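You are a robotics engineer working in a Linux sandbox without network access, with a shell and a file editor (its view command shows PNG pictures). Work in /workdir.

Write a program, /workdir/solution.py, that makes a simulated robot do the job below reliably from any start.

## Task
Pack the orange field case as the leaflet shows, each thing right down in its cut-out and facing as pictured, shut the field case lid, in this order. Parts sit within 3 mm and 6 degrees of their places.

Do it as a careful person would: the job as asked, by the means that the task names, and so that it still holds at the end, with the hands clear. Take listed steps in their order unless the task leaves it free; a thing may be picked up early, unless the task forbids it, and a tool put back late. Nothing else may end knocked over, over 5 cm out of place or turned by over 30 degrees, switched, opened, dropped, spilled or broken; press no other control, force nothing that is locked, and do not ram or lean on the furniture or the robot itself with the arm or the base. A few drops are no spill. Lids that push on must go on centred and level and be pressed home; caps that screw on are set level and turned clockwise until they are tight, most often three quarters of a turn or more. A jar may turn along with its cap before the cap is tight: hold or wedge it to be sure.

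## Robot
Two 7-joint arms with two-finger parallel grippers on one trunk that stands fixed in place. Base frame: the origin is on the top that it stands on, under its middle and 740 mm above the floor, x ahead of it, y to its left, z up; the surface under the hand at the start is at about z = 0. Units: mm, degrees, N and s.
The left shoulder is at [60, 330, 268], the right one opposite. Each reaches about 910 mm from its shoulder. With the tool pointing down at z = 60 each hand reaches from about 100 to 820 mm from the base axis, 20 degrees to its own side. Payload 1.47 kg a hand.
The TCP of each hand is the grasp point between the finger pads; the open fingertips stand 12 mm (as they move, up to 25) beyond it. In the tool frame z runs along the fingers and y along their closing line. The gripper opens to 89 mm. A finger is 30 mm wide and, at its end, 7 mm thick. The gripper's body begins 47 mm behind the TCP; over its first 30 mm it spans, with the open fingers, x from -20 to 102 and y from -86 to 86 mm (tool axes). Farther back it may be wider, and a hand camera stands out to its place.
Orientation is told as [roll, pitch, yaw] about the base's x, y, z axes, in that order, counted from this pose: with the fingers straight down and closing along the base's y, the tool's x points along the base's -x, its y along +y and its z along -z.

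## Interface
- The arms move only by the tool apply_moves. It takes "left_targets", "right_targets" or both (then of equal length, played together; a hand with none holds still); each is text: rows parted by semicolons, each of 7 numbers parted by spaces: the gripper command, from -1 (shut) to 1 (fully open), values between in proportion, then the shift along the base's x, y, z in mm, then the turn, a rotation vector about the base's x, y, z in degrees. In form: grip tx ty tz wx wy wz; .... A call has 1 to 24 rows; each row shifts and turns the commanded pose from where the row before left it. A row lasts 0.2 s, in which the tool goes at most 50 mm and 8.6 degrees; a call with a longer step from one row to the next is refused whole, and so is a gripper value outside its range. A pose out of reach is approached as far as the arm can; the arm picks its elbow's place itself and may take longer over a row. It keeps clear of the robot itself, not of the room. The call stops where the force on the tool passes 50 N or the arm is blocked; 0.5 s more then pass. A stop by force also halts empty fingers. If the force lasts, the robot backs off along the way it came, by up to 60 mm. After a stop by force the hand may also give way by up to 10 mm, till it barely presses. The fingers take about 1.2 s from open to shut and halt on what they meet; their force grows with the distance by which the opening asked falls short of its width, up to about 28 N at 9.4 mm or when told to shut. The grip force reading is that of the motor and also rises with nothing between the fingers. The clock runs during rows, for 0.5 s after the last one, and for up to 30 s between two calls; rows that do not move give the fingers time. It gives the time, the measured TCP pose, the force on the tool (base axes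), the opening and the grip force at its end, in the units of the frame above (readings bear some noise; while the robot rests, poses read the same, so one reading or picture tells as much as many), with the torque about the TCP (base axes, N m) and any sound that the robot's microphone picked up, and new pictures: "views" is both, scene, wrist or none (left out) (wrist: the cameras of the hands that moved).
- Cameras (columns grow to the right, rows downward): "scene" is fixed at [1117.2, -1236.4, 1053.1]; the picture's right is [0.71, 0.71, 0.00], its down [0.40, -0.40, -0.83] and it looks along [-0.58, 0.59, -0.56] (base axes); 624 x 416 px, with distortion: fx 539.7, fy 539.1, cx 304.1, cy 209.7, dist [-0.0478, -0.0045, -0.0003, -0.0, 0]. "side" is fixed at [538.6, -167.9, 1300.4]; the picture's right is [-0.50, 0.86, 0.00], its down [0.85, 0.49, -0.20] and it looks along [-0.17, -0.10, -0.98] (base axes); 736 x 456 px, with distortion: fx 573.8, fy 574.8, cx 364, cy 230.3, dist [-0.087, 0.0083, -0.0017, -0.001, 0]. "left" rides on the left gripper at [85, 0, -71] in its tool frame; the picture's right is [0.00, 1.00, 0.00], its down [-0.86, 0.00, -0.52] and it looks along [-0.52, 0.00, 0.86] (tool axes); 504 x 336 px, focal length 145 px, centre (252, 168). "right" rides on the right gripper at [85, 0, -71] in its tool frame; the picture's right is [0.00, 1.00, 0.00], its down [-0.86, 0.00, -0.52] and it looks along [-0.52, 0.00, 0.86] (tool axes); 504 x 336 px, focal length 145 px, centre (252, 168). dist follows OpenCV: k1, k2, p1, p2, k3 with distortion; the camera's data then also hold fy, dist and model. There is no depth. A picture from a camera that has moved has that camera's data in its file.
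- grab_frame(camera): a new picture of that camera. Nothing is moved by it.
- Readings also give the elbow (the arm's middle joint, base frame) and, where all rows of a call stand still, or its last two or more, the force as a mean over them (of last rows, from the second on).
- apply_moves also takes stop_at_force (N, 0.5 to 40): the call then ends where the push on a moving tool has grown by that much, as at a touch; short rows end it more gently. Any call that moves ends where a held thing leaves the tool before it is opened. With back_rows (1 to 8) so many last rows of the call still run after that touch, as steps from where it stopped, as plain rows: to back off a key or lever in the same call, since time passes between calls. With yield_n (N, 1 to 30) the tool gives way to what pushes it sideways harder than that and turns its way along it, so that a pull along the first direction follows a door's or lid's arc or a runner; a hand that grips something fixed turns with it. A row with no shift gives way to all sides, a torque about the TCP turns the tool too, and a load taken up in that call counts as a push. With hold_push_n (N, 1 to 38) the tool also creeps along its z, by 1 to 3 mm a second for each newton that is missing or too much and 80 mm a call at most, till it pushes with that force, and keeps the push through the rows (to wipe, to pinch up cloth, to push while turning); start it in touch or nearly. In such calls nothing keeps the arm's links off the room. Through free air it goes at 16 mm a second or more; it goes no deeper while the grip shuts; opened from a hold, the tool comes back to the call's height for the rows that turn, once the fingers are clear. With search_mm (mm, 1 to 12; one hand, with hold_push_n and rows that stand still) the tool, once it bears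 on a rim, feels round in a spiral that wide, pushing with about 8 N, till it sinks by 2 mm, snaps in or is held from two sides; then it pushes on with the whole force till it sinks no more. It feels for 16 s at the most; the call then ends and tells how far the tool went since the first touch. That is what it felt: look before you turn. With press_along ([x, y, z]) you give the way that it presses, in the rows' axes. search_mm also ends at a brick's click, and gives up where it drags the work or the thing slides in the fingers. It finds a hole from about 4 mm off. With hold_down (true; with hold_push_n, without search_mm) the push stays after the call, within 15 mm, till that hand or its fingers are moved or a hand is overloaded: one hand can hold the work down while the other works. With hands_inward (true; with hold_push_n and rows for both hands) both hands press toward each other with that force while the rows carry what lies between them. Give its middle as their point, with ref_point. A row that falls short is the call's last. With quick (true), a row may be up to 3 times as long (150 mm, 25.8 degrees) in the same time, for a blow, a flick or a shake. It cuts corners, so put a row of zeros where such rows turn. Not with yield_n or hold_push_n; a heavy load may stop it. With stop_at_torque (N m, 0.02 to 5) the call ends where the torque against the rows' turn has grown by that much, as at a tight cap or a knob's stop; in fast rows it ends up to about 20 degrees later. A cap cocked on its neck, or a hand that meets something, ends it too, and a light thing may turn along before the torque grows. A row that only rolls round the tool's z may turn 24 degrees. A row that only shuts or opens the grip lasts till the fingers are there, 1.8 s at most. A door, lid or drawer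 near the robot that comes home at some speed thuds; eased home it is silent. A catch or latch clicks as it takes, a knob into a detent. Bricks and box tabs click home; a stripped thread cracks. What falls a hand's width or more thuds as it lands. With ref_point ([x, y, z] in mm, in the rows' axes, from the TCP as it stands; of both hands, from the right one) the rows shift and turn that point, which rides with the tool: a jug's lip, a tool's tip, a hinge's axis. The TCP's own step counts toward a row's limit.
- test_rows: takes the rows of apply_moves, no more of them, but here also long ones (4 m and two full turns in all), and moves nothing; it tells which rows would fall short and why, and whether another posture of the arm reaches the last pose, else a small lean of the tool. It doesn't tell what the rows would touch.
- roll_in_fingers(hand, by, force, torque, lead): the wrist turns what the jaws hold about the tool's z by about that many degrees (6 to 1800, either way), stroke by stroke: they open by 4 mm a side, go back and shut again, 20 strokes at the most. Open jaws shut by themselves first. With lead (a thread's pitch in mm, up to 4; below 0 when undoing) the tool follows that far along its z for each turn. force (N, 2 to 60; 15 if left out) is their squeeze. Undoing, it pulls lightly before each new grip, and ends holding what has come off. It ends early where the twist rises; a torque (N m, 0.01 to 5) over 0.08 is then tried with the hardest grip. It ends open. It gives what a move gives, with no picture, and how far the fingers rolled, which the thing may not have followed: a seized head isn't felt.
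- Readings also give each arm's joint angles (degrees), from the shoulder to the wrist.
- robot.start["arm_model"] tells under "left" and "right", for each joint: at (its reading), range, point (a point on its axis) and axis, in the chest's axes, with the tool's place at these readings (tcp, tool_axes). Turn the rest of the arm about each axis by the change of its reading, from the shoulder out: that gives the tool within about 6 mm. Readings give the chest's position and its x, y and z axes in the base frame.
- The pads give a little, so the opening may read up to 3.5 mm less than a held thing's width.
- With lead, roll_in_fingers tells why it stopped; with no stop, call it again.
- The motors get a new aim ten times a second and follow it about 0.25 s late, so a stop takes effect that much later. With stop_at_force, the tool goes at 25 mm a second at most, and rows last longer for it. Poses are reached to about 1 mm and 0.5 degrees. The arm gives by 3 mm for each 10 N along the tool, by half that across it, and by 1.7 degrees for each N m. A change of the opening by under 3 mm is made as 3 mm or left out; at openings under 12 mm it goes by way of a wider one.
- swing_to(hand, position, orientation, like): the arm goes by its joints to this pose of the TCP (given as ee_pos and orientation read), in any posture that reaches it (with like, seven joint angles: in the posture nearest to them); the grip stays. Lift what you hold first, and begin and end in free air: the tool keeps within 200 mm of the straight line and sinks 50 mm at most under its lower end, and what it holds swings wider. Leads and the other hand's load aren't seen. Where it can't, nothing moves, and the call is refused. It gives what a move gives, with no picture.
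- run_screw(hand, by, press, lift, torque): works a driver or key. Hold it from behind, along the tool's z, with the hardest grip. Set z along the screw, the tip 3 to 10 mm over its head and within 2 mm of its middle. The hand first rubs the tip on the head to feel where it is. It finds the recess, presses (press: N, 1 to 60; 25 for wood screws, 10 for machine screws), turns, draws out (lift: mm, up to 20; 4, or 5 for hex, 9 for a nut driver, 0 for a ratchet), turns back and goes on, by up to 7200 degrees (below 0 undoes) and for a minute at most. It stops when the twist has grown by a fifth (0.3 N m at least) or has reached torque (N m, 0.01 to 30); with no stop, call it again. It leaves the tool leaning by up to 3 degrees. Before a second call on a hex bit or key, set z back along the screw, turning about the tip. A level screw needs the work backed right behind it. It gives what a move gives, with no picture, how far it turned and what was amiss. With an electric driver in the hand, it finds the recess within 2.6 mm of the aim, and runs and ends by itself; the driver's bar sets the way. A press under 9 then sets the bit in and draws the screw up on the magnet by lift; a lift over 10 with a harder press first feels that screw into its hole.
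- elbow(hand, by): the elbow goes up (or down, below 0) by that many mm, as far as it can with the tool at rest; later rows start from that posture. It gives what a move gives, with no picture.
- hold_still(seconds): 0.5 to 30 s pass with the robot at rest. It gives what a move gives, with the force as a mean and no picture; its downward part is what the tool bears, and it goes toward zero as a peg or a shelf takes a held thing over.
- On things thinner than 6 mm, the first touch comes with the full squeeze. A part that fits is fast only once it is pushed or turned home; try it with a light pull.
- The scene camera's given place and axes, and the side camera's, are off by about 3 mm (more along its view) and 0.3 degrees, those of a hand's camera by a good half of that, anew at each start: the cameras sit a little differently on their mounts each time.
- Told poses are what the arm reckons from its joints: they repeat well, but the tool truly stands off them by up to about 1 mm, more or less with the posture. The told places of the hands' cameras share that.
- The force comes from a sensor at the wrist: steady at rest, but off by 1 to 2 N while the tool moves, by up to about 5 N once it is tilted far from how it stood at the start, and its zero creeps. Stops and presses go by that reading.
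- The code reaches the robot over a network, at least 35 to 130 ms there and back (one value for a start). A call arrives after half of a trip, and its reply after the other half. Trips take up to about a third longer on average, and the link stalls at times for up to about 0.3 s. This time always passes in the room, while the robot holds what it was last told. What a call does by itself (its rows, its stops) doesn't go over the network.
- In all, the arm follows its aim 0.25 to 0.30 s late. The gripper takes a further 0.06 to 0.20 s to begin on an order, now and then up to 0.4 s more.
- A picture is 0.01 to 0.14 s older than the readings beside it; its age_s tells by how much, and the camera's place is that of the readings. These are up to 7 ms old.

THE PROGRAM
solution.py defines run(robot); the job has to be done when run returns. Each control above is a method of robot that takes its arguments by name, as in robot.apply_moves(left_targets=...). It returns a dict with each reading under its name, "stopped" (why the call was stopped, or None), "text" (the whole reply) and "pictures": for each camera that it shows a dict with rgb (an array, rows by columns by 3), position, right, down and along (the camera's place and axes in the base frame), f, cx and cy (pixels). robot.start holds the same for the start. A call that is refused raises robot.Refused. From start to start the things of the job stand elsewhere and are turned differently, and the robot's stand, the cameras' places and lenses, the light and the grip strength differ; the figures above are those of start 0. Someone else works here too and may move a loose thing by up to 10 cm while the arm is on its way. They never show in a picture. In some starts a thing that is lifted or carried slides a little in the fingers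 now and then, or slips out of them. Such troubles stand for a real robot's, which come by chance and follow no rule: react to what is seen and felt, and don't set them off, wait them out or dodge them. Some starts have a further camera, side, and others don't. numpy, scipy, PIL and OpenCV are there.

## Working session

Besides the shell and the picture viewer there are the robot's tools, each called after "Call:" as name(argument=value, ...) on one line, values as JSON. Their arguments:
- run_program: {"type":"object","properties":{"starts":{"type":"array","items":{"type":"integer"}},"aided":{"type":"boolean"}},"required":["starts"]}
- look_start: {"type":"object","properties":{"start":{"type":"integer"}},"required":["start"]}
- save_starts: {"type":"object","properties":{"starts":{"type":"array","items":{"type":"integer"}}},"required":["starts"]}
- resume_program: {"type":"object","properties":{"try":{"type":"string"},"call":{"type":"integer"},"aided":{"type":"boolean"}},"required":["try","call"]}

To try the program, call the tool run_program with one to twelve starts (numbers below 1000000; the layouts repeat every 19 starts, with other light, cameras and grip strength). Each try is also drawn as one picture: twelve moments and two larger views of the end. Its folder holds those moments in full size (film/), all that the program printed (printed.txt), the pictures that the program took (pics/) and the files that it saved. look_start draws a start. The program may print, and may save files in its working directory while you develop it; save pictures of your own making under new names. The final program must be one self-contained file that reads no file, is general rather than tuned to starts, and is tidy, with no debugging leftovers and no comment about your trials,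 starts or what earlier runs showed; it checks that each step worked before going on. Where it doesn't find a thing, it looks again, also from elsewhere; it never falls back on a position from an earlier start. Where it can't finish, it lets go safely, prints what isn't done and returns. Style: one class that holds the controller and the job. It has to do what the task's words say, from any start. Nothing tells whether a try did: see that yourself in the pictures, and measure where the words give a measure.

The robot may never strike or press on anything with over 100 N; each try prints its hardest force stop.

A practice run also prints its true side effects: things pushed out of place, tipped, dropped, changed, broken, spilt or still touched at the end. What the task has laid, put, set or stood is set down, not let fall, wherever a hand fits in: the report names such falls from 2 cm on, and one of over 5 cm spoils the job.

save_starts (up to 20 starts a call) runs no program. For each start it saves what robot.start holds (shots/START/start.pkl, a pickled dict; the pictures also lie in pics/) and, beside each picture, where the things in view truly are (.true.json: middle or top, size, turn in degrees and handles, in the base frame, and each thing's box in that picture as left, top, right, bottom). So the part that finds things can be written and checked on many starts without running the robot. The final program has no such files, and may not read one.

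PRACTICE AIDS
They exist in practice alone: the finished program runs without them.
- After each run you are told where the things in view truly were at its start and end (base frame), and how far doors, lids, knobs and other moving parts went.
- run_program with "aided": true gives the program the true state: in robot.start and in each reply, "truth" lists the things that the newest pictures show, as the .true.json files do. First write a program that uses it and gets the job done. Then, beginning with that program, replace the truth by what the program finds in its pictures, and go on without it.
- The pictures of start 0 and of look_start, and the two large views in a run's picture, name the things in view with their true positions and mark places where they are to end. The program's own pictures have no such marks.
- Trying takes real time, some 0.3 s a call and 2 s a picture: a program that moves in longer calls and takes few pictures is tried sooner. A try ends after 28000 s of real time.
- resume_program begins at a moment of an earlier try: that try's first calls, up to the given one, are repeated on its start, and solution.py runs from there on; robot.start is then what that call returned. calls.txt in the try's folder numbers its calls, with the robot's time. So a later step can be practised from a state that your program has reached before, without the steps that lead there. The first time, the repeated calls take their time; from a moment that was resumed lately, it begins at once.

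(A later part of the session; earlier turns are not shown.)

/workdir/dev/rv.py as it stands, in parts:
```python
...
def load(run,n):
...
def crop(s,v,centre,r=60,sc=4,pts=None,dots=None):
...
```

Call:
run_program(starts=[1007,1008,1009,1010,1011,1012,1013,1014,1015,1016,1017,1018], aided=false)

```text
start 1007: the program ran to its end; ended at 860 s after 618 calls; force stops 0; side effects: none; picture: runs/023_start1007/film.png
truly, at the start (base frame, mm): folded travel drone middle [225.0, -525.0, 28.0], turned 90.0 degrees; spare flight pack middle [304.0, -606.0, 27.0], turned -77.0 degrees; spare flight pack middle [325.0, -553.0, 27.0], turned 90.0 degrees; spare flight pack middle [325.0, -501.0, 27.0], turned 90.0 degrees; spare flight pack middle [325.0, -449.0, 27.0], turned 90.0 degrees; green propeller box middle [215.0, 15.0, 28.0], turned 90.0 degrees; purple propeller box middle [270.0, 15.0, 28.0], turned 90.0 degrees; white action camera middle [481.0, 74.0, 25.0], turned 9.0 degrees; yellow cell checker middle [344.0, 70.0, 27.0], turned 29.0 degrees; red filter pot middle [327.0, -46.0, 28.0], turned 6.0 degrees; teal filter pot middle [265.0, 139.0, 28.0], turned 138.0 degrees; pink filter pot middle [480.0, -90.0, 19.0], turned 75.0 degrees; silver charging hub middle [443.0, -462.0, 27.0], turned 149.0 degrees; field case lid middle [168.0, -250.0, 156.0], turned to 102.0 degrees (shut 0.0, open 102.0); orange field case middle [332.0, -250.0, 31.0], turned 90.0 degrees; green kit board middle [320.0, -250.0, 5.0], turned 90.0 degrees
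truly, at the end (base frame, mm): folded travel drone middle [258.0, -326.0, 50.0], turned 90.0 degrees; spare flight pack middle [336.0, -262.0, 49.0], turned 90.0 degrees; spare flight pack middle [336.0, -300.0, 49.0], turned 90.0 degrees; spare flight pack middle [335.0, -338.0, 49.0], turned 90.0 degrees; spare flight pack middle [334.0, -375.0, 49.0], turned 90.0 degrees; green propeller box middle [241.0, -174.0, 50.0], turned 90.0 degrees; purple propeller box middle [281.0, -174.0, 50.0], turned 90.0 degrees; white action camera middle [328.0, -205.0, 52.0], turned 90.0 degrees; yellow cell checker middle [329.0, -140.0, 49.0], turned 90.0 degrees; red filter pot middle [386.0, -215.0, 50.0], turned -61.0 degrees; teal filter pot middle [386.0, -174.0, 50.0], turned 166.0 degrees; pink filter pot middle [387.0, -130.0, 50.0], turned 159.0 degrees; silver charging hub middle [402.0, -320.0, 49.0], turned -90.0 degrees; field case lid middle [322.0, -250.0, 75.0], turned to -0.0 degrees (shut 0.0, open 102.0); orange field case middle [332.0, -250.0, 31.0], turned 90.0 degrees; green kit board middle [320.0, -250.0, 5.0], turned 90.0 degrees
truly, parts that move: field case lid turns from 0 (shut) to 102 (open) degrees: 102 at the start, 0 to 102 on the way, -0 at the end
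The case is packed and its lid is latched.

start 1008: the program ran to its end; ended at 1161 s after 827 calls; force stops 0; side effects: none; picture: runs/023_start1008/film.png
truly, at the start (base frame, mm): folded travel drone middle [318.0, -653.0, 27.0], turned 106.0 degrees; spare flight pack middle [425.0, -605.0, 27.0], turned 90.0 degrees; spare flight pack middle [425.0, -553.0, 27.0], turned 90.0 degrees; spare flight pack middle [425.0, -501.0, 27.0], turned 90.0 degrees; spare flight pack middle [488.0, -462.0, 27.0], turned -4.0 degrees; green propeller box middle [371.0, -46.0, 28.0], turned -8.0 degrees; purple propeller box middle [428.0, 5.0, 28.0], turned -10.0 degrees; white action camera middle [559.0, 174.0, 14.0], turned -27.0 degrees; yellow cell checker middle [449.0, 107.0, 27.0], turned -31.0 degrees; red filter pot middle [579.0, -70.0, 14.0], turned 90.0 degrees; teal filter pot middle [377.0, 113.0, 28.0], turned -103.0 degrees; pink filter pot middle [497.0, -57.0, 28.0], turned -9.0 degrees; silver charging hub middle [584.0, -630.0, 11.0], turned -84.0 degrees; field case lid middle [268.0, -250.0, 156.0], turned to 102.0 degrees (shut 0.0, open 102.0); orange field case middle [432.0, -250.0, 31.0], turned 90.0 degrees; green kit board middle [420.0, -250.0, 5.0], turned 90.0 degrees
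truly, at the end (base frame, mm): folded travel drone middle [358.0, -326.0, 50.0], turned 90.0 degrees; spare flight pack middle [435.0, -262.0, 49.0], turned 90.0 degrees; spare flight pack middle [435.0, -300.0, 49.0], turned 90.0 degrees; spare flight pack middle [435.0, -338.0, 49.0], turned 90.0 degrees; spare flight pack middle [436.0, -376.0, 49.0], turned 90.0 degrees; green propeller box middle [341.0, -174.0, 50.0], turned 90.0 degrees; purple propeller box middle [381.0, -175.0, 50.0], turned 90.0 degrees; white action camera middle [429.0, -204.0, 52.0], turned 90.0 degrees; yellow cell checker middle [428.0, -140.0, 49.0], turned 90.0 degrees; red filter pot middle [486.0, -216.0, 50.0], turned -90.0 degrees; teal filter pot middle [487.0, -173.0, 50.0], turned -60.0 degrees; pink filter pot middle [487.0, -130.0, 50.0], turned -9.0 degrees; silver charging hub middle [502.0, -320.0, 49.0], turned 90.0 degrees; field case lid middle [422.0, -250.0, 75.0], turned to -0.0 degrees (shut 0.0, open 102.0); orange field case middle [432.0, -250.0, 31.0], turned 90.0 degrees; green kit board middle [420.0, -250.0, 5.0], turned 90.0 degrees
truly, parts that move: field case lid turns from 0 (shut) to 102 (open) degrees: 102 at the start, -0 to 102 on the way, -0 at the end
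Trying again, as the fingers lost their hold
The case is packed and its lid is latched.

start 1009: the program ran to its end; ended at 1065 s after 761 calls; force stops 0; side effects: none; picture: runs/023_start1009/film.png
truly, at the start (base frame, mm): folded travel drone middle [325.0, -525.0, 28.0], turned 90.0 degrees; spare flight pack middle [425.0, -605.0, 27.0], turned 90.0 degrees; spare flight pack middle [425.0, -553.0, 27.0], turned 90.0 degrees; spare flight pack middle [425.0, -501.0, 27.0], turned 90.0 degrees; spare flight pack middle [425.0, -449.0, 27.0], turned 90.0 degrees; green propeller box middle [315.0, 15.0, 28.0], turned 90.0 degrees; purple propeller box middle [370.0, 15.0, 28.0], turned 90.0 degrees; white action camera middle [494.0, -51.0, 30.0], turned 161.0 degrees; yellow cell checker middle [455.0, 82.0, 27.0], turned -8.0 degrees; red filter pot middle [417.0, -44.0, 28.0], turned 150.0 degrees; teal filter pot middle [244.0, 104.0, 14.0], turned -90.0 degrees; pink filter pot middle [531.0, 124.0, 28.0], turned 50.0 degrees; silver charging hub middle [587.0, -505.0, 11.0], turned -87.0 degrees; field case lid middle [268.0, -250.0, 156.0], turned to 102.0 degrees (shut 0.0, open 102.0); orange field case middle [432.0, -250.0, 31.0], turned 90.0 degrees; green kit board middle [420.0, -250.0, 5.0], turned 90.0 degrees
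truly, at the end (base frame, mm): folded travel drone middle [356.0, -327.0, 50.0], turned 90.0 degrees; spare flight pack middle [435.0, -261.0, 49.0], turned 90.0 degrees; spare flight pack middle [435.0, -300.0, 49.0], turned 90.0 degrees; spare flight pack middle [435.0, -337.0, 49.0], turned 90.0 degrees; spare flight pack middle [435.0, -377.0, 49.0], turned 90.0 degrees; green propeller box middle [340.0, -173.0, 50.0], turned 90.0 degrees; purple propeller box middle [380.0, -174.0, 50.0], turned 90.0 degrees; white action camera middle [427.0, -203.0, 52.0], turned 90.0 degrees; yellow cell checker middle [428.0, -139.0, 49.0], turned 90.0 degrees; red filter pot middle [485.0, -215.0, 50.0], turned 89.0 degrees; teal filter pot middle [486.0, -173.0, 50.0], turned -62.0 degrees; pink filter pot middle [486.0, -129.0, 50.0], turned 92.0 degrees; silver charging hub middle [501.0, -319.0, 49.0], turned 90.0 degrees; field case lid middle [422.0, -250.0, 75.0], turned to -0.0 degrees (shut 0.0, open 102.0); orange field case middle [432.0, -250.0, 31.0], turned 90.0 degrees; green kit board middle [420.0, -250.0, 5.0], turned 90.0 degrees
truly, parts that move: field case lid turns from 0 (shut) to 102 (open) degrees: 102 at the start, -0 to 102 on the way, -0 at the end
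The case is packed and its lid is latched.

start 1010: the program ran to its end; ended at 997 s after 700 calls; force stops 0; side effects: none; picture: runs/023_start1010/film.png
truly, at the start (base frame, mm): folded travel drone middle [325.0, -525.0, 28.0], turned 90.0 degrees; spare flight pack middle [425.0, -605.0, 27.0], turned 90.0 degrees; spare flight pack middle [425.0, -553.0, 27.0], turned 90.0 degrees; spare flight pack middle [425.0, -501.0, 27.0], turned 90.0 degrees; spare flight pack middle [425.0, -449.0, 27.0], turned 90.0 degrees; green propeller box middle [315.0, 15.0, 28.0], turned 90.0 degrees; purple propeller box middle [385.0, 47.0, 28.0], turned -101.0 degrees; white action camera middle [577.0, 37.0, 26.0], turned -154.0 degrees; yellow cell checker middle [456.0, 91.0, 27.0], turned 16.0 degrees; red filter pot middle [377.0, 139.0, 28.0], turned 120.0 degrees; teal filter pot middle [430.0, -52.0, 28.0], turned 104.0 degrees; pink filter pot middle [506.0, 170.0, 14.0], turned -3.0 degrees; silver charging hub middle [555.0, -584.0, 27.0], turned -176.0 degrees; field case lid middle [268.0, -250.0, 156.0], turned to 102.0 degrees (shut 0.0, open 102.0); orange field case middle [432.0, -250.0, 31.0], turned 90.0 degrees; green kit board middle [420.0, -250.0, 5.0], turned 90.0 degrees
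truly, at the end (base frame, mm): folded travel drone middle [357.0, -325.0, 50.0], turned 90.0 degrees; spare flight pack middle [435.0, -261.0, 49.0], turned 90.0 degrees; spare flight pack middle [435.0, -299.0, 49.0], turned 90.0 degrees; spare flight pack middle [435.0, -337.0, 49.0], turned 90.0 degrees; spare flight pack middle [434.0, -376.0, 49.0], turned 90.0 degrees; green propeller box middle [340.0, -173.0, 50.0], turned 90.0 degrees; purple propeller box middle [380.0, -174.0, 50.0], turned -90.0 degrees; white action camera middle [428.0, -203.0, 52.0], turned 90.0 degrees; yellow cell checker middle [428.0, -139.0, 49.0], turned 90.0 degrees; red filter pot middle [486.0, -216.0, 50.0], turned 59.0 degrees; teal filter pot middle [486.0, -173.0, 50.0], turned 115.0 degrees; pink filter pot middle [487.0, -130.0, 50.0], turned 66.0 degrees; silver charging hub middle [501.0, -320.0, 49.0], turned 90.0 degrees; field case lid middle [422.0, -250.0, 75.0], turned to -0.0 degrees (shut 0.0, open 102.0); orange field case middle [432.0, -250.0, 31.0], turned 90.0 degrees; green kit board middle [420.0, -250.0, 5.0], turned 90.0 degrees
truly, parts that move: field case lid turns from 0 (shut) to 102 (open) degrees: 102 at the start, 0 to 102 on the way, -0 at the end
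The case is packed and its lid is latched.

start 1011: the program ran to its end; ended at 939 s after 680 calls; force stops 0; side effects: none; picture: runs/023_start1011/film.png
truly, at the start (base frame, mm): folded travel drone middle [275.0, -525.0, 28.0], turned 90.0 degrees; spare flight pack middle [375.0, -605.0, 27.0], turned 90.0 degrees; spare flight pack middle [375.0, -553.0, 27.0], turned 90.0 degrees; spare flight pack middle [388.0, -500.0, 27.0], turned 107.0 degrees; spare flight pack middle [478.0, -466.0, 27.0], turned 151.0 degrees; green propeller box middle [265.0, 15.0, 28.0], turned 90.0 degrees; purple propeller box middle [334.0, 21.0, 28.0], turned 77.0 degrees; white action camera middle [520.0, -19.0, 27.0], turned 158.0 degrees; yellow cell checker middle [392.0, 107.0, 27.0], turned -72.0 degrees; red filter pot middle [530.0, 52.0, 19.0], turned -132.0 degrees; teal filter pot middle [331.0, 112.0, 28.0], turned 117.0 degrees; pink filter pot middle [461.0, 35.0, 28.0], turned -79.0 degrees; silver charging hub middle [508.0, -572.0, 27.0], turned -17.0 degrees; field case lid middle [218.0, -250.0, 156.0], turned to 102.0 degrees (shut 0.0, open 102.0)
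truly, at the end (base frame, mm): folded travel drone middle [307.0, -326.0, 50.0], turned 91.0 degrees; spare flight pack middle [384.0, -262.0, 49.0], turned 90.0 degrees; spare flight pack middle [385.0, -300.0, 49.0], turned 90.0 degrees; spare flight pack middle [384.0, -375.0, 49.0], turned 90.0 degrees; spare flight pack middle [384.0, -338.0, 49.0], turned 90.0 degrees; green propeller box middle [291.0, -173.0, 50.0], turned 90.0 degrees; purple propeller box middle [330.0, -173.0, 50.0], turned 90.0 degrees; white action camera middle [379.0, -204.0, 52.0], turned 90.0 degrees; yellow cell checker middle [377.0, -140.0, 49.0], turned 90.0 degrees; red filter pot middle [437.0, -215.0, 50.0], turned -137.0 degrees; teal filter pot middle [436.0, -173.0, 50.0], turned 159.0 degrees; pink filter pot middle [436.0, -129.0, 50.0], turned -27.0 degrees; silver charging hub middle [451.0, -319.0, 49.0], turned 90.0 degrees; field case lid middle [372.0, -250.0, 75.0], turned to -0.0 degrees (shut 0.0, open 102.0); orange field case middle [382.0, -250.0, 31.0], turned 90.0 degrees; green kit board middle [370.0, -250.0, 5.0], turned 90.0 degrees
truly, parts that move: field case lid turns from 0 (shut) to 102 (open) degrees: 102 at the start, -0 to 102 on the way, -0 at the end
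Trying again, as the fingers lost their hold
The case is packed and its lid is latched.

start 1012: the program ran to its end; ended at 1081 s after 754 calls; force stops 0; side effects: none; picture: runs/023_start1012/film.png
truly, at the start (base frame, mm): folded travel drone middle [225.0, -525.0, 28.0], turned 90.0 degrees; spare flight pack middle [325.0, -605.0, 27.0], turned 90.0 degrees; spare flight pack middle [325.0, -553.0, 27.0], turned 90.0 degrees; spare flight pack middle [325.0, -501.0, 27.0], turned 90.0 degrees; spare flight pack middle [325.0, -449.0, 27.0], turned 90.0 degrees; green propeller box middle [457.0, 177.0, 11.0], turned 178.0 degrees; purple propeller box middle [273.0, 65.0, 28.0], turned -113.0 degrees; white action camera middle [276.0, -43.0, 30.0], turned -81.0 degrees; yellow cell checker middle [335.0, 60.0, 27.0], turned 90.0 degrees; red filter pot middle [485.0, 20.0, 14.0], turned 89.0 degrees; teal filter pot middle [343.0, 130.0, 28.0], turned 73.0 degrees; pink filter pot middle [388.0, 1.0, 28.0], turned 118.0 degrees; silver charging hub middle [448.0, -496.0, 27.0], turned -104.0 degrees; field case lid middle [168.0, -250.0, 156.0], turned to 102.0 degrees (shut 0.0, open 102.0); orange field case middle [332.0, -250.0, 31.0], turned 90.0 degrees; green kit board middle [320.0, -250.0, 5.0], turned 90.0 degrees
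truly, at the end (base frame, mm): folded travel drone middle [257.0, -327.0, 50.0], turned 90.0 degrees; spare flight pack middle [335.0, -262.0, 49.0], turned 90.0 degrees; spare flight pack middle [336.0, -300.0, 49.0], turned 90.0 degrees; spare flight pack middle [335.0, -339.0, 49.0], turned 90.0 degrees; spare flight pack middle [335.0, -375.0, 49.0], turned 90.0 degrees; green propeller box middle [240.0, -174.0, 50.0], turned 90.0 degrees; purple propeller box middle [280.0, -174.0, 50.0], turned -90.0 degrees; white action camera middle [329.0, -203.0, 52.0], turned 90.0 degrees; yellow cell checker middle [329.0, -139.0, 49.0], turned 90.0 degrees; red filter pot middle [387.0, -216.0, 50.0], turned -14.0 degrees; teal filter pot middle [386.0, -173.0, 50.0], turned 111.0 degrees; pink filter pot middle [387.0, -130.0, 50.0], turned 170.0 degrees; silver charging hub middle [402.0, -319.0, 49.0], turned 90.0 degrees; field case lid middle [322.0, -250.0, 75.0], turned to -0.0 degrees (shut 0.0, open 102.0); orange field case middle [333.0, -250.0, 31.0], turned 90.0 degrees; green kit board middle [320.0, -250.0, 5.0], turned 90.0 degrees
truly, parts that move: field case lid turns from 0 (shut) to 102 (open) degrees: 102 at the start, -0 to 102 on the way, -0 at the end
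The case is packed and its lid is latched.

start 1013: the program ran to its end; ended at 1048 s after 690 calls; force stops 0; side effects: none; picture: runs/023_start1013/film.png
truly, at the start (base frame, mm): folded travel drone middle [325.0, -525.0, 28.0], turned 90.0 degrees; spare flight pack middle [425.0, -605.0, 27.0], turned 90.0 degrees; spare flight pack middle [425.0, -553.0, 27.0], turned 90.0 degrees; spare flight pack middle [425.0, -501.0, 27.0], turned 90.0 degrees; spare flight pack middle [425.0, -449.0, 27.0], turned 90.0 degrees; green propeller box middle [315.0, 15.0, 28.0], turned 90.0 degrees; purple propeller box middle [368.0, 47.0, 28.0], turned 110.0 degrees; white action camera middle [398.0, -62.0, 30.0], turned -135.0 degrees; yellow cell checker middle [447.0, 47.0, 27.0], turned 17.0 degrees; red filter pot middle [476.0, 170.0, 14.0], turned 176.0 degrees; teal filter pot middle [582.0, -77.0, 19.0], turned 94.0 degrees; pink filter pot middle [541.0, 81.0, 28.0], turned 47.0 degrees; silver charging hub middle [554.0, -461.0, 27.0], turned 117.0 degrees; field case lid middle [268.0, -250.0, 156.0], turned to 102.0 degrees (shut 0.0, open 102.0); orange field case middle [432.0, -250.0, 31.0], turned 90.0 degrees; field case leaflet middle [121.0, -639.0, 133.0], turned 92.0 degrees
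truly, at the end (base frame, mm): folded travel drone middle [358.0, -326.0, 50.0], turned 90.0 degrees; spare flight pack middle [435.0, -263.0, 49.0], turned 90.0 degrees; spare flight pack middle [435.0, -301.0, 49.0], turned 89.0 degrees; spare flight pack middle [435.0, -339.0, 49.0], turned 90.0 degrees; spare flight pack middle [436.0, -376.0, 49.0], turned 90.0 degrees; green propeller box middle [341.0, -175.0, 50.0], turned 90.0 degrees; purple propeller box middle [380.0, -174.0, 50.0], turned 90.0 degrees; white action camera middle [429.0, -204.0, 52.0], turned 90.0 degrees; yellow cell checker middle [429.0, -141.0, 49.0], turned 90.0 degrees; red filter pot middle [486.0, -216.0, 50.0], turned -78.0 degrees; teal filter pot middle [487.0, -174.0, 50.0], turned -176.0 degrees; pink filter pot middle [486.0, -130.0, 50.0], turned 104.0 degrees; silver charging hub middle [502.0, -320.0, 49.0], turned 90.0 degrees; field case lid middle [422.0, -250.0, 75.0], turned to -0.0 degrees (shut 0.0, open 102.0); orange field case middle [433.0, -250.0, 31.0], turned 90.0 degrees; green kit board middle [420.0, -250.0, 5.0], turned 90.0 degrees
truly, parts that move: field case lid turns from 0 (shut) to 102 (open) degrees: 102 at the start, -0 to 102 on the way, -0 at the end
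The case is packed and its lid is latched.

start 1014: the program ran to its end; ended at 928 s after 633 calls; force stops 0; side effects: none; picture: runs/023_start1014/film.png
truly, at the start (base frame, mm): folded travel drone middle [325.0, -525.0, 28.0], turned 90.0 degrees; spare flight pack middle [425.0, -605.0, 27.0], turned 90.0 degrees; spare flight pack middle [425.0, -553.0, 27.0], turned 90.0 degrees; spare flight pack middle [425.0, -501.0, 27.0], turned 90.0 degrees; spare flight pack middle [447.0, -447.0, 27.0], turned 53.0 degrees; green propeller box middle [365.0, -74.0, 28.0], turned 180.0 degrees; purple propeller box middle [372.0, 86.0, 28.0], turned 166.0 degrees; white action camera middle [581.0, 19.0, 25.0], turned 158.0 degrees; yellow cell checker middle [429.0, 13.0, 27.0], turned -53.0 degrees; red filter pot middle [489.0, 18.0, 28.0], turned -79.0 degrees; teal filter pot middle [515.0, 120.0, 28.0], turned 123.0 degrees; pink filter pot middle [459.0, -61.0, 28.0], turned 112.0 degrees; silver charging hub middle [578.0, -484.0, 24.0], turned 131.0 degrees; field case lid middle [268.0, -250.0, 156.0], turned to 102.0 degrees (shut 0.0, open 102.0); orange field case middle [432.0, -250.0, 31.0], turned 90.0 degrees; green kit board middle [420.0, -250.0, 5.0], turned 90.0 degrees
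truly, at the end (base frame, mm): folded travel drone middle [358.0, -326.0, 50.0], turned 90.0 degrees; spare flight pack middle [436.0, -261.0, 49.0], turned 90.0 degrees; spare flight pack middle [435.0, -300.0, 49.0], turned 90.0 degrees; spare flight pack middle [435.0, -338.0, 49.0], turned 91.0 degrees; spare flight pack middle [435.0, -376.0, 49.0], turned 90.0 degrees; green propeller box middle [341.0, -174.0, 50.0], turned -90.0 degrees; purple propeller box middle [381.0, -174.0, 50.0], turned -90.0 degrees; white action camera middle [429.0, -204.0, 52.0], turned 90.0 degrees; yellow cell checker middle [428.0, -141.0, 49.0], turned 90.0 degrees; red filter pot middle [487.0, -217.0, 50.0], turned -111.0 degrees; teal filter pot middle [487.0, -173.0, 50.0], turned -174.0 degrees; pink filter pot middle [486.0, -130.0, 50.0], turned 117.0 degrees; silver charging hub middle [501.0, -320.0, 49.0], turned 90.0 degrees; field case lid middle [422.0, -250.0, 75.0], turned to -0.0 degrees (shut 0.0, open 102.0); orange field case middle [432.0, -250.0, 31.0], turned 90.0 degrees; green kit board middle [420.0, -250.0, 5.0], turned 90.0 degrees
truly, parts that move: field case lid turns from 0 (shut) to 102 (open) degrees: 102 at the start, -0 to 102 on the way, -0 at the end
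Trying again, as the fingers lost their hold
The case is packed and its lid is latched.

start 1015: the program ran to its end; ended at 1128 s after 779 calls; force stops 0; side effects: none; picture: runs/023_start1015/film.png
truly, at the start (base frame, mm): folded travel drone middle [325.0, -525.0, 28.0], turned 90.0 degrees; spare flight pack middle [425.0, -605.0, 27.0], turned 90.0 degrees; spare flight pack middle [425.0, -553.0, 27.0], turned 90.0 degrees; spare flight pack middle [425.0, -501.0, 27.0], turned 90.0 degrees; spare flight pack middle [425.0, -449.0, 27.0], turned 90.0 degrees; green propeller box middle [315.0, 15.0, 28.0], turned 90.0 degrees; purple propeller box middle [370.0, 15.0, 28.0], turned 90.0 degrees; white action camera middle [580.0, -250.0, 21.0], turned 92.0 degrees; yellow cell checker middle [437.0, 89.0, 27.0], turned -97.0 degrees; red filter pot middle [369.0, 137.0, 28.0], turned 50.0 degrees; teal filter pot middle [432.0, 174.0, 14.0], turned 4.0 degrees; pink filter pot middle [594.0, 14.0, 14.0], turned -91.0 degrees; silver charging hub middle [575.0, -535.0, 24.0], turned -57.0 degrees; field case lid middle [268.0, -250.0, 156.0], turned to 102.0 degrees (shut 0.0, open 102.0); orange field case middle [432.0, -250.0, 31.0], turned 90.0 degrees
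truly, at the end (base frame, mm): folded travel drone middle [357.0, -326.0, 50.0], turned 90.0 degrees; spare flight pack middle [435.0, -261.0, 49.0], turned 90.0 degrees; spare flight pack middle [435.0, -299.0, 49.0], turned 90.0 degrees; spare flight pack middle [435.0, -337.0, 49.0], turned 90.0 degrees; spare flight pack middle [435.0, -375.0, 49.0], turned 90.0 degrees; green propeller box middle [340.0, -174.0, 50.0], turned 90.0 degrees; purple propeller box middle [380.0, -174.0, 50.0], turned 90.0 degrees; white action camera middle [429.0, -203.0, 52.0], turned 90.0 degrees; yellow cell checker middle [427.0, -139.0, 49.0], turned 90.0 degrees; red filter pot middle [486.0, -215.0, 50.0], turned 11.0 degrees; teal filter pot middle [486.0, -172.0, 50.0], turned -180.0 degrees; pink filter pot middle [487.0, -130.0, 50.0], turned 174.0 degrees; silver charging hub middle [501.0, -320.0, 49.0], turned -90.0 degrees; field case lid middle [422.0, -250.0, 75.0], turned to -0.0 degrees (shut 0.0, open 102.0); orange field case middle [432.0, -250.0, 31.0], turned 90.0 degrees; green kit board middle [420.0, -250.0, 5.0], turned 90.0 degrees
truly, parts that move: field case lid turns from 0 (shut) to 102 (open) degrees: 102 at the start, -0 to 102 on the way, -0 at the end
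Trying again, as the fingers lost their hold
Trying again, as the fingers did not close on the pack as they should
The case is packed and its lid is latched.

start 1016: the program ran to its end; ended at 938 s after 634 calls; force stops 0; side effects: none; picture: runs/023_start1016/film.png
truly, at the start (base frame, mm): folded travel drone middle [325.0, -525.0, 28.0], turned 90.0 degrees; spare flight pack middle [425.0, -605.0, 27.0], turned 90.0 degrees; spare flight pack middle [425.0, -553.0, 27.0], turned 90.0 degrees; spare flight pack middle [425.0, -501.0, 27.0], turned 90.0 degrees; spare flight pack middle [425.0, -449.0, 27.0], turned 90.0 degrees; green propeller box middle [510.0, 133.0, 28.0], turned -146.0 degrees; purple propeller box middle [370.0, 15.0, 28.0], turned 90.0 degrees; white action camera middle [435.0, -25.0, 30.0], turned 90.0 degrees; yellow cell checker middle [435.0, 60.0, 27.0], turned 90.0 degrees; red filter pot middle [491.0, 33.0, 28.0], turned -38.0 degrees; teal filter pot middle [392.0, 167.0, 14.0], turned -180.0 degrees; pink filter pot middle [578.0, -117.0, 19.0], turned 172.0 degrees; silver charging hub middle [543.0, -611.0, 27.0], turned -96.0 degrees; field case lid middle [268.0, -250.0, 156.0], turned to 102.0 degrees (shut 0.0, open 102.0); orange field case middle [432.0, -250.0, 31.0], turned 90.0 degrees; green kit board middle [420.0, -250.0, 5.0], turned 90.0 degrees
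truly, at the end (base frame, mm): folded travel drone middle [357.0, -325.0, 50.0], turned 90.0 degrees; spare flight pack middle [435.0, -262.0, 49.0], turned 90.0 degrees; spare flight pack middle [435.0, -300.0, 49.0], turned 90.0 degrees; spare flight pack middle [435.0, -338.0, 49.0], turned 90.0 degrees; spare flight pack middle [435.0, -376.0, 49.0], turned 90.0 degrees; green propeller box middle [340.0, -173.0, 50.0], turned -90.0 degrees; purple propeller box middle [380.0, -173.0, 50.0], turned 90.0 degrees; white action camera middle [428.0, -204.0, 52.0], turned 90.0 degrees; yellow cell checker middle [428.0, -139.0, 49.0], turned 90.0 degrees; red filter pot middle [486.0, -215.0, 50.0], turned -86.0 degrees; teal filter pot middle [486.0, -174.0, 50.0], turned -97.0 degrees; pink filter pot middle [486.0, -129.0, 50.0], turned -95.0 degrees; silver charging hub middle [501.0, -320.0, 49.0], turned -90.0 degrees; field case lid middle [422.0, -250.0, 75.0], turned to -0.0 degrees (shut 0.0, open 102.0); orange field case middle [432.0, -250.0, 31.0], turned 90.0 degrees; green kit board middle [420.0, -250.0, 5.0], turned 90.0 degrees
truly, parts that move: field case lid turns from 0 (shut) to 102 (open) degrees: 102 at the start, 0 to 102 on the way, -0 at the end
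The case is packed and its lid is latched.

start 1017: the program ran to its end; ended at 940 s after 679 calls; force stops 0; side effects: none; picture: runs/023_start1017/film.png
truly, at the start (base frame, mm): folded travel drone middle [325.0, -525.0, 28.0], turned 90.0 degrees; spare flight pack middle [425.0, -605.0, 27.0], turned 90.0 degrees; spare flight pack middle [425.0, -553.0, 27.0], turned 90.0 degrees; spare flight pack middle [425.0, -501.0, 27.0], turned 90.0 degrees; spare flight pack middle [425.0, -449.0, 27.0], turned 90.0 degrees; green propeller box middle [315.0, 15.0, 28.0], turned 90.0 degrees; purple propeller box middle [370.0, 15.0, 28.0], turned 90.0 degrees; white action camera middle [442.0, 128.0, 30.0], turned 60.0 degrees; yellow cell checker middle [435.0, 60.0, 27.0], turned 90.0 degrees; red filter pot middle [286.0, -74.0, 28.0], turned -79.0 degrees; teal filter pot middle [581.0, -59.0, 14.0], turned -89.0 degrees; pink filter pot middle [492.0, -5.0, 28.0], turned -62.0 degrees; silver charging hub middle [546.0, -555.0, 27.0], turned 151.0 degrees; field case lid middle [268.0, -250.0, 156.0], turned to 102.0 degrees (shut 0.0, open 102.0); orange field case middle [432.0, -250.0, 31.0], turned 90.0 degrees; green kit board middle [420.0, -250.0, 5.0], turned 90.0 degrees
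truly, at the end (base frame, mm): folded travel drone middle [357.0, -326.0, 50.0], turned 90.0 degrees; spare flight pack middle [435.0, -262.0, 49.0], turned 90.0 degrees; spare flight pack middle [435.0, -301.0, 49.0], turned 90.0 degrees; spare flight pack middle [435.0, -338.0, 49.0], turned 90.0 degrees; spare flight pack middle [435.0, -375.0, 49.0], turned 90.0 degrees; green propeller box middle [339.0, -173.0, 50.0], turned 90.0 degrees; purple propeller box middle [380.0, -174.0, 50.0], turned 90.0 degrees; white action camera middle [427.0, -203.0, 52.0], turned 90.0 degrees; yellow cell checker middle [427.0, -140.0, 49.0], turned 90.0 degrees; red filter pot middle [485.0, -216.0, 50.0], turned -172.0 degrees; teal filter pot middle [485.0, -173.0, 50.0], turned -78.0 degrees; pink filter pot middle [485.0, -130.0, 50.0], turned -1.0 degrees; silver charging hub middle [501.0, -320.0, 49.0], turned 90.0 degrees; field case lid middle [422.0, -250.0, 75.0], turned to -0.0 degrees (shut 0.0, open 102.0); orange field case middle [432.0, -250.0, 31.0], turned 90.0 degrees; green kit board middle [420.0, -250.0, 5.0], turned 90.0 degrees
truly, parts that move: field case lid turns from 0 (shut) to 102 (open) degrees: 102 at the start, -0 to 102 on the way, -0 at the end
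The case is packed and its lid is latched.

start 1018: the program ran to its end; ended at 1069 s after 735 calls; force stops 0; side effects: none; picture: runs/023_start1018/film.png
truly, at the start (base frame, mm): folded travel drone middle [325.0, -525.0, 28.0], turned 90.0 degrees; spare flight pack middle [425.0, -605.0, 27.0], turned 90.0 degrees; spare flight pack middle [425.0, -553.0, 27.0], turned 90.0 degrees; spare flight pack middle [425.0, -501.0, 27.0], turned 90.0 degrees; spare flight pack middle [425.0, -449.0, 27.0], turned 90.0 degrees; green propeller box middle [315.0, 15.0, 28.0], turned 90.0 degrees; purple propeller box middle [370.0, 15.0, 28.0], turned 90.0 degrees; white action camera middle [441.0, -58.0, 30.0], turned 138.0 degrees; yellow cell checker middle [450.0, 102.0, 27.0], turned -73.0 degrees; red filter pot middle [356.0, 121.0, 28.0], turned 90.0 degrees; teal filter pot middle [601.0, -7.0, 14.0], turned 86.0 degrees; pink filter pot middle [582.0, 51.0, 19.0], turned -63.0 degrees; silver charging hub middle [543.0, -620.0, 27.0], turned -25.0 degrees; field case lid middle [268.0, -250.0, 156.0], turned to 102.0 degrees (shut 0.0, open 102.0); field case leaflet middle [83.0, -624.0, 133.0], turned 76.0 degrees; orange field case middle [432.0, -250.0, 31.0], turned 90.0 degrees
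truly, at the end (base frame, mm): folded travel drone middle [357.0, -326.0, 50.0], turned 90.0 degrees; spare flight pack middle [435.0, -262.0, 49.0], turned 90.0 degrees; spare flight pack middle [436.0, -299.0, 49.0], turned 90.0 degrees; spare flight pack middle [435.0, -339.0, 49.0], turned 90.0 degrees; spare flight pack middle [436.0, -376.0, 49.0], turned 90.0 degrees; green propeller box middle [341.0, -175.0, 50.0], turned 90.0 degrees; purple propeller box middle [381.0, -173.0, 50.0], turned 90.0 degrees; white action camera middle [429.0, -204.0, 52.0], turned 89.0 degrees; yellow cell checker middle [429.0, -140.0, 49.0], turned 90.0 degrees; red filter pot middle [486.0, -216.0, 50.0], turned 25.0 degrees; teal filter pot middle [486.0, -172.0, 50.0], turned -137.0 degrees; pink filter pot middle [487.0, -129.0, 50.0], turned 28.0 degrees; silver charging hub middle [501.0, -320.0, 49.0], turned -90.0 degrees; field case lid middle [422.0, -250.0, 75.0], turned to -0.0 degrees (shut 0.0, open 102.0); orange field case middle [433.0, -250.0, 31.0], turned 90.0 degrees; green kit board middle [420.0, -250.0, 5.0], turned 90.0 degrees
truly, parts that move: field case lid turns from 0 (shut) to 102 (open) degrees: 102 at the start, -0 to 102 on the way, -0 at the end
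Trying again, as the fingers lost their hold
Trying again, as the fingers lost their hold
Trying again, as the fingers lost their hold
The case is packed and its lid is latched.
```

View /workdir/runs/023_start1018/film.png

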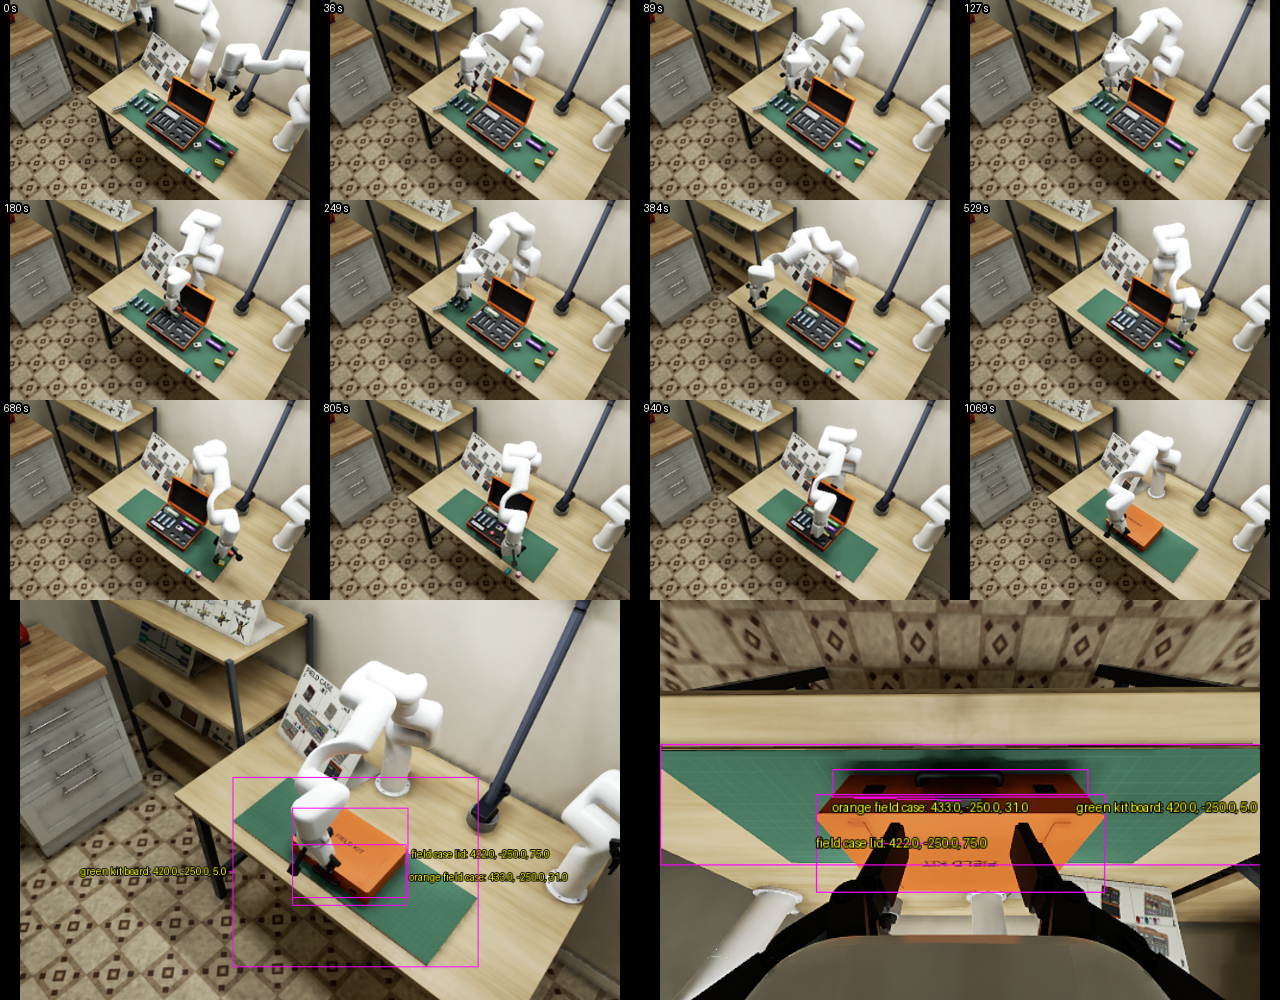

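```bash
cd /workdir; ls pics | head -40; ls runs | head -40; ls runs/023_start1018/pics | tail -5; ls runs/023_start1018/film; ls /tmp/*.png | head -50
```

```text
002_start2
003_start3
004_start3
005_start2
006_start12
007_start12
008_start2
009_start2
010_start2
011_start1
011_start5
012_start117
012_start137
012_start177
012_start197
012_start217
012_start237
012_start57
012_start97
013_start257
013_start277
013_start297
013_start317
013_start337
013_start357
013_start377
013_start397
013_start417
014_start2
014_start3
015_start3
016_start1
016_start12
016_start13
016_start17
016_start2
016_start3
016_start5
016_start7
017_start19
747_right.png
750_right.json
750_right.png
755_right.json
755_right.png
00_0s.png
01_36s.png
02_89s.png
03_127s.png
04_180s.png
05_249s.png
06_384s.png
07_529s.png
08_686s.png
09_805s.png
10_940s.png
11_1069s.png
/tmp/a.png
/tmp/b.png
/tmp/m0.png
/tmp/m1.png
/tmp/m2.png
```

```bash
cd /workdir; ls runs/002_start2 runs/002_start2/pics runs/003_start3/pics | head -80; ls pics; ls runs/023_start1014/pics | tail -12; ls start0/pics
```

```text
runs/002_start2:
pics

runs/002_start2/pics:
000_left.json
000_left.png
000_right.json
000_right.png
000_scene.json
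000_scene.png
000_side.json
000_side.png

runs/003_start3/pics:
000_left.json
000_left.png
000_right.json
000_right.png
000_scene.json
000_scene.png
000_side.json
000_side.png
004_right.json
004_right.png
006_right.json
006_right.png
008_right.json
008_right.png
012_right.json
012_right.png
014_right.json
014_right.png
018_right.json
018_right.png
020_right.json
020_right.png
021_scene.json
021_scene.png
022_side.json
022_side.png
025_right.json
025_right.png
027_right.json
027_right.png
625_right.json
625_right.png
633_right.json
633_right.png
637_right.json
637_right.png
639_right.json
639_right.png
642_right.json
642_right.png
648_right.json
648_right.png
000_left.json
000_left.png
000_right.json
000_right.png
000_scene.json
000_scene.png
000_side.json
000_side.png
```

```bash
cd /workdir; ls runs/004_start3/pics runs/005_start2/pics runs/006_start12/pics | grep png | tr '\n' ' '; grep -l -i leaflet dev/*.py; python - <<'E'
from PIL import Image
import glob
fs=sorted(glob.glob('/workdir/runs/003_start3/pics/*_right.png'))+sorted(glob.glob('/workdir/runs/004_start3/pics/*_right.png'))
print(len(fs))
W=Image.new('RGB',(252*6,168*((len(fs)+5)//6)))
for i,f in enumerate(fs): W.paste(Image.open(f).resize((252,168)),(i%6*252,i//6*168))
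W.save('/tmp/a.png'); print([f.split('/')[-3][:3]+f.split('/')[-1][:3] for f in fs])
E
```

```text
000_left.png 000_right.png 000_scene.png 000_side.png 008_right.png 010_right.png 012_right.png 015_right.png 017_right.png 019_right.png 021_right.png 024_right.png 026_right.png 028_right.png 030_right.png 037_right.png 039_right.png 042_right.png 044_right.png 046_right.png 049_right.png 051_right.png 000_left.png 000_right.png 000_scene.png 000_side.png 005_right.png 007_right.png 010_right.png 012_right.png 014_right.png 017_right.png 019_right.png 021_right.png 024_right.png 026_right.png 028_right.png 031_right.png 033_right.png 036_right.png 038_right.png 040_right.png 043_right.png 045_right.png 047_right.png 052_right.png 054_right.png 056_right.png 059_right.png 061_right.png 064_right.png 066_right.png 075_left.png 076_right.png 078_left.png 079_right.png 082_left.png 083_right.png 085_left.png 086_right.png 090_left.png 000_left.png 000_right.png 000_scene.png 000_side.png 023_right.png 032_right.png 040_right.png 045_scene.png 047_right.png 052_right.png 060_right.png 067_right.png 072_scene.png 074_right.png dev/hack2.py
dev/p2.py
dev/p6.py
dev/q3.py
dev/q6.py
dev/tl.py
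29
['003000', '003004', '003006', '003008', '003012', '003014', '003018', '003020', '003025', '003027', '004000', '004008', '004010', '004012', '004015', '004017', '004019', '004021', '004024', '004026', '004028', '004030', '004037', '004039', '004042', '004044', '004046', '004049', '004051']
```

View /tmp/a.png

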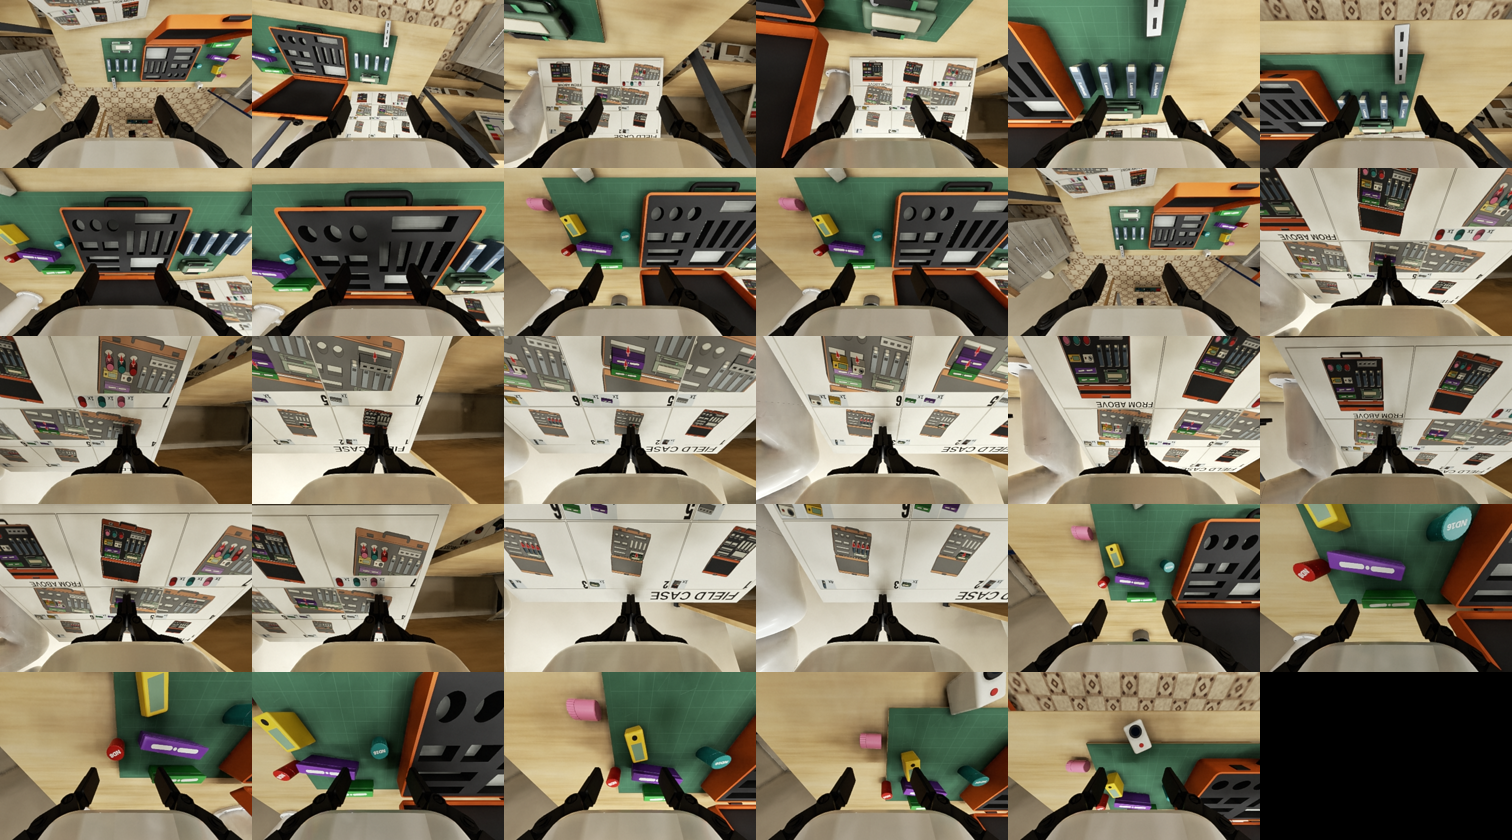

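```bash
cd /workdir; python - <<'E'
from PIL import Image
a=Image.open('runs/004_start3/pics/021_right.png').crop((130,25,270,140)).resize((700,575),Image.LANCZOS)
b=Image.open('runs/004_start3/pics/024_right.png').crop((185,20,305,120)).resize((690,575),Image.LANCZOS)
c=Image.open('runs/023_start1014/pics/637_right.png').resize((700,467),Image.LANCZOS)
d=Image.open('runs/023_start1014/pics/639_right.png').resize((700,467),Image.LANCZOS)
W=Image.new('RGB',(1400,1042)); W.paste(a,(0,0)); W.paste(b,(700,0)); W.paste(c,(0,575)); W.paste(d,(700,575)); W.save('/tmp/a.png')
E
```

```text
(no output)
```

View /tmp/a.png

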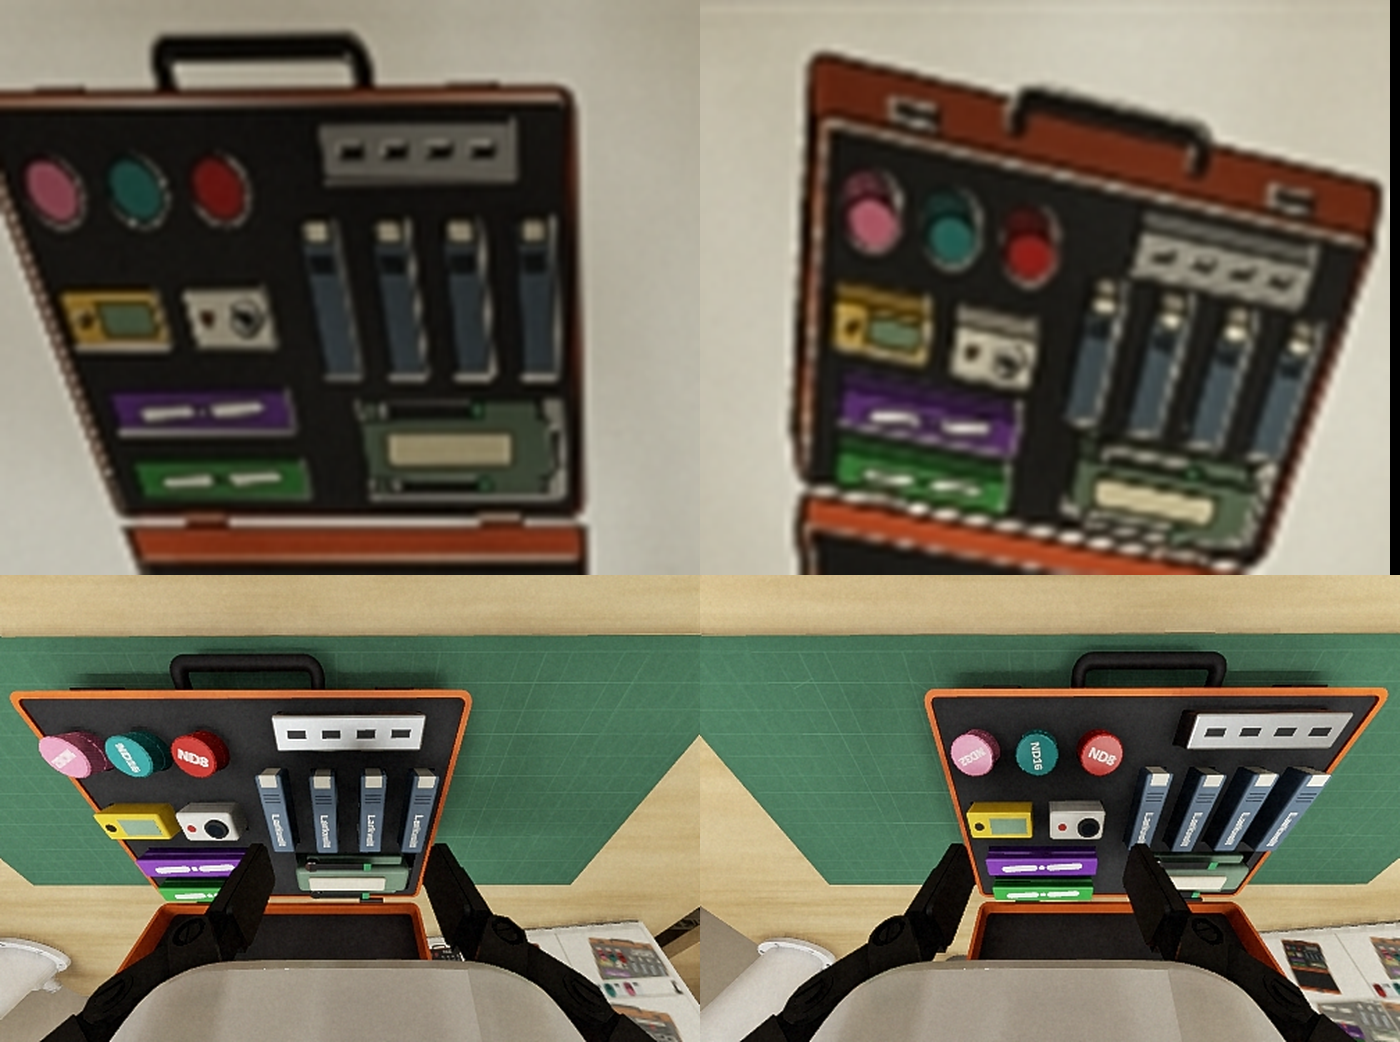

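```bash
cd /workdir; python - <<'E'
from PIL import Image
import glob,json,numpy as np
def crop(f,P,r=62):
    c=json.load(open(f[:-3]+'json')); d=np.array(P)-c['position']; z=d@np.array(c['along'])
    if z<30: return None
    u=c['cx']+c['f']*(d@np.array(c['right']))/z; v=c['cy']+c['f']*(d@np.array(c['down']))/z
    if not(30<u<474 and 20<v<200): return None
    k=c['f']*r/z
    return np.linalg.norm(d),np.degrees(np.arctan2(-d[1],-d[0])),Image.open(f).crop((u-k,v-k,u+k,v+k)).resize((230,230),Image.LANCZOS)
W=Image.new('RGB',(230*6,230*4))
for row,(run,P) in enumerate([('1010',(555,-584,27)),('1012',(448,-496,27)),('1009',(587,-505,11)),('1008',(584,-630,11))]):
    fs=sorted(glob.glob('runs/023_start%s/pics/*_right.png'%run))[:52]
    cs=[c for c in (crop(f,P) for f in fs) if c]
    cs=sorted(cs,key=lambda c:c[0])[:14]; cs=sorted(cs,key=lambda c:c[1]); idx=np.linspace(0,len(cs)-1,6).round().astype(int)
    for i,k in enumerate(idx): W.paste(cs[k][2],(230*i,230*row))
W.save('/tmp/a.png')
E
```

```text
(no output)
```

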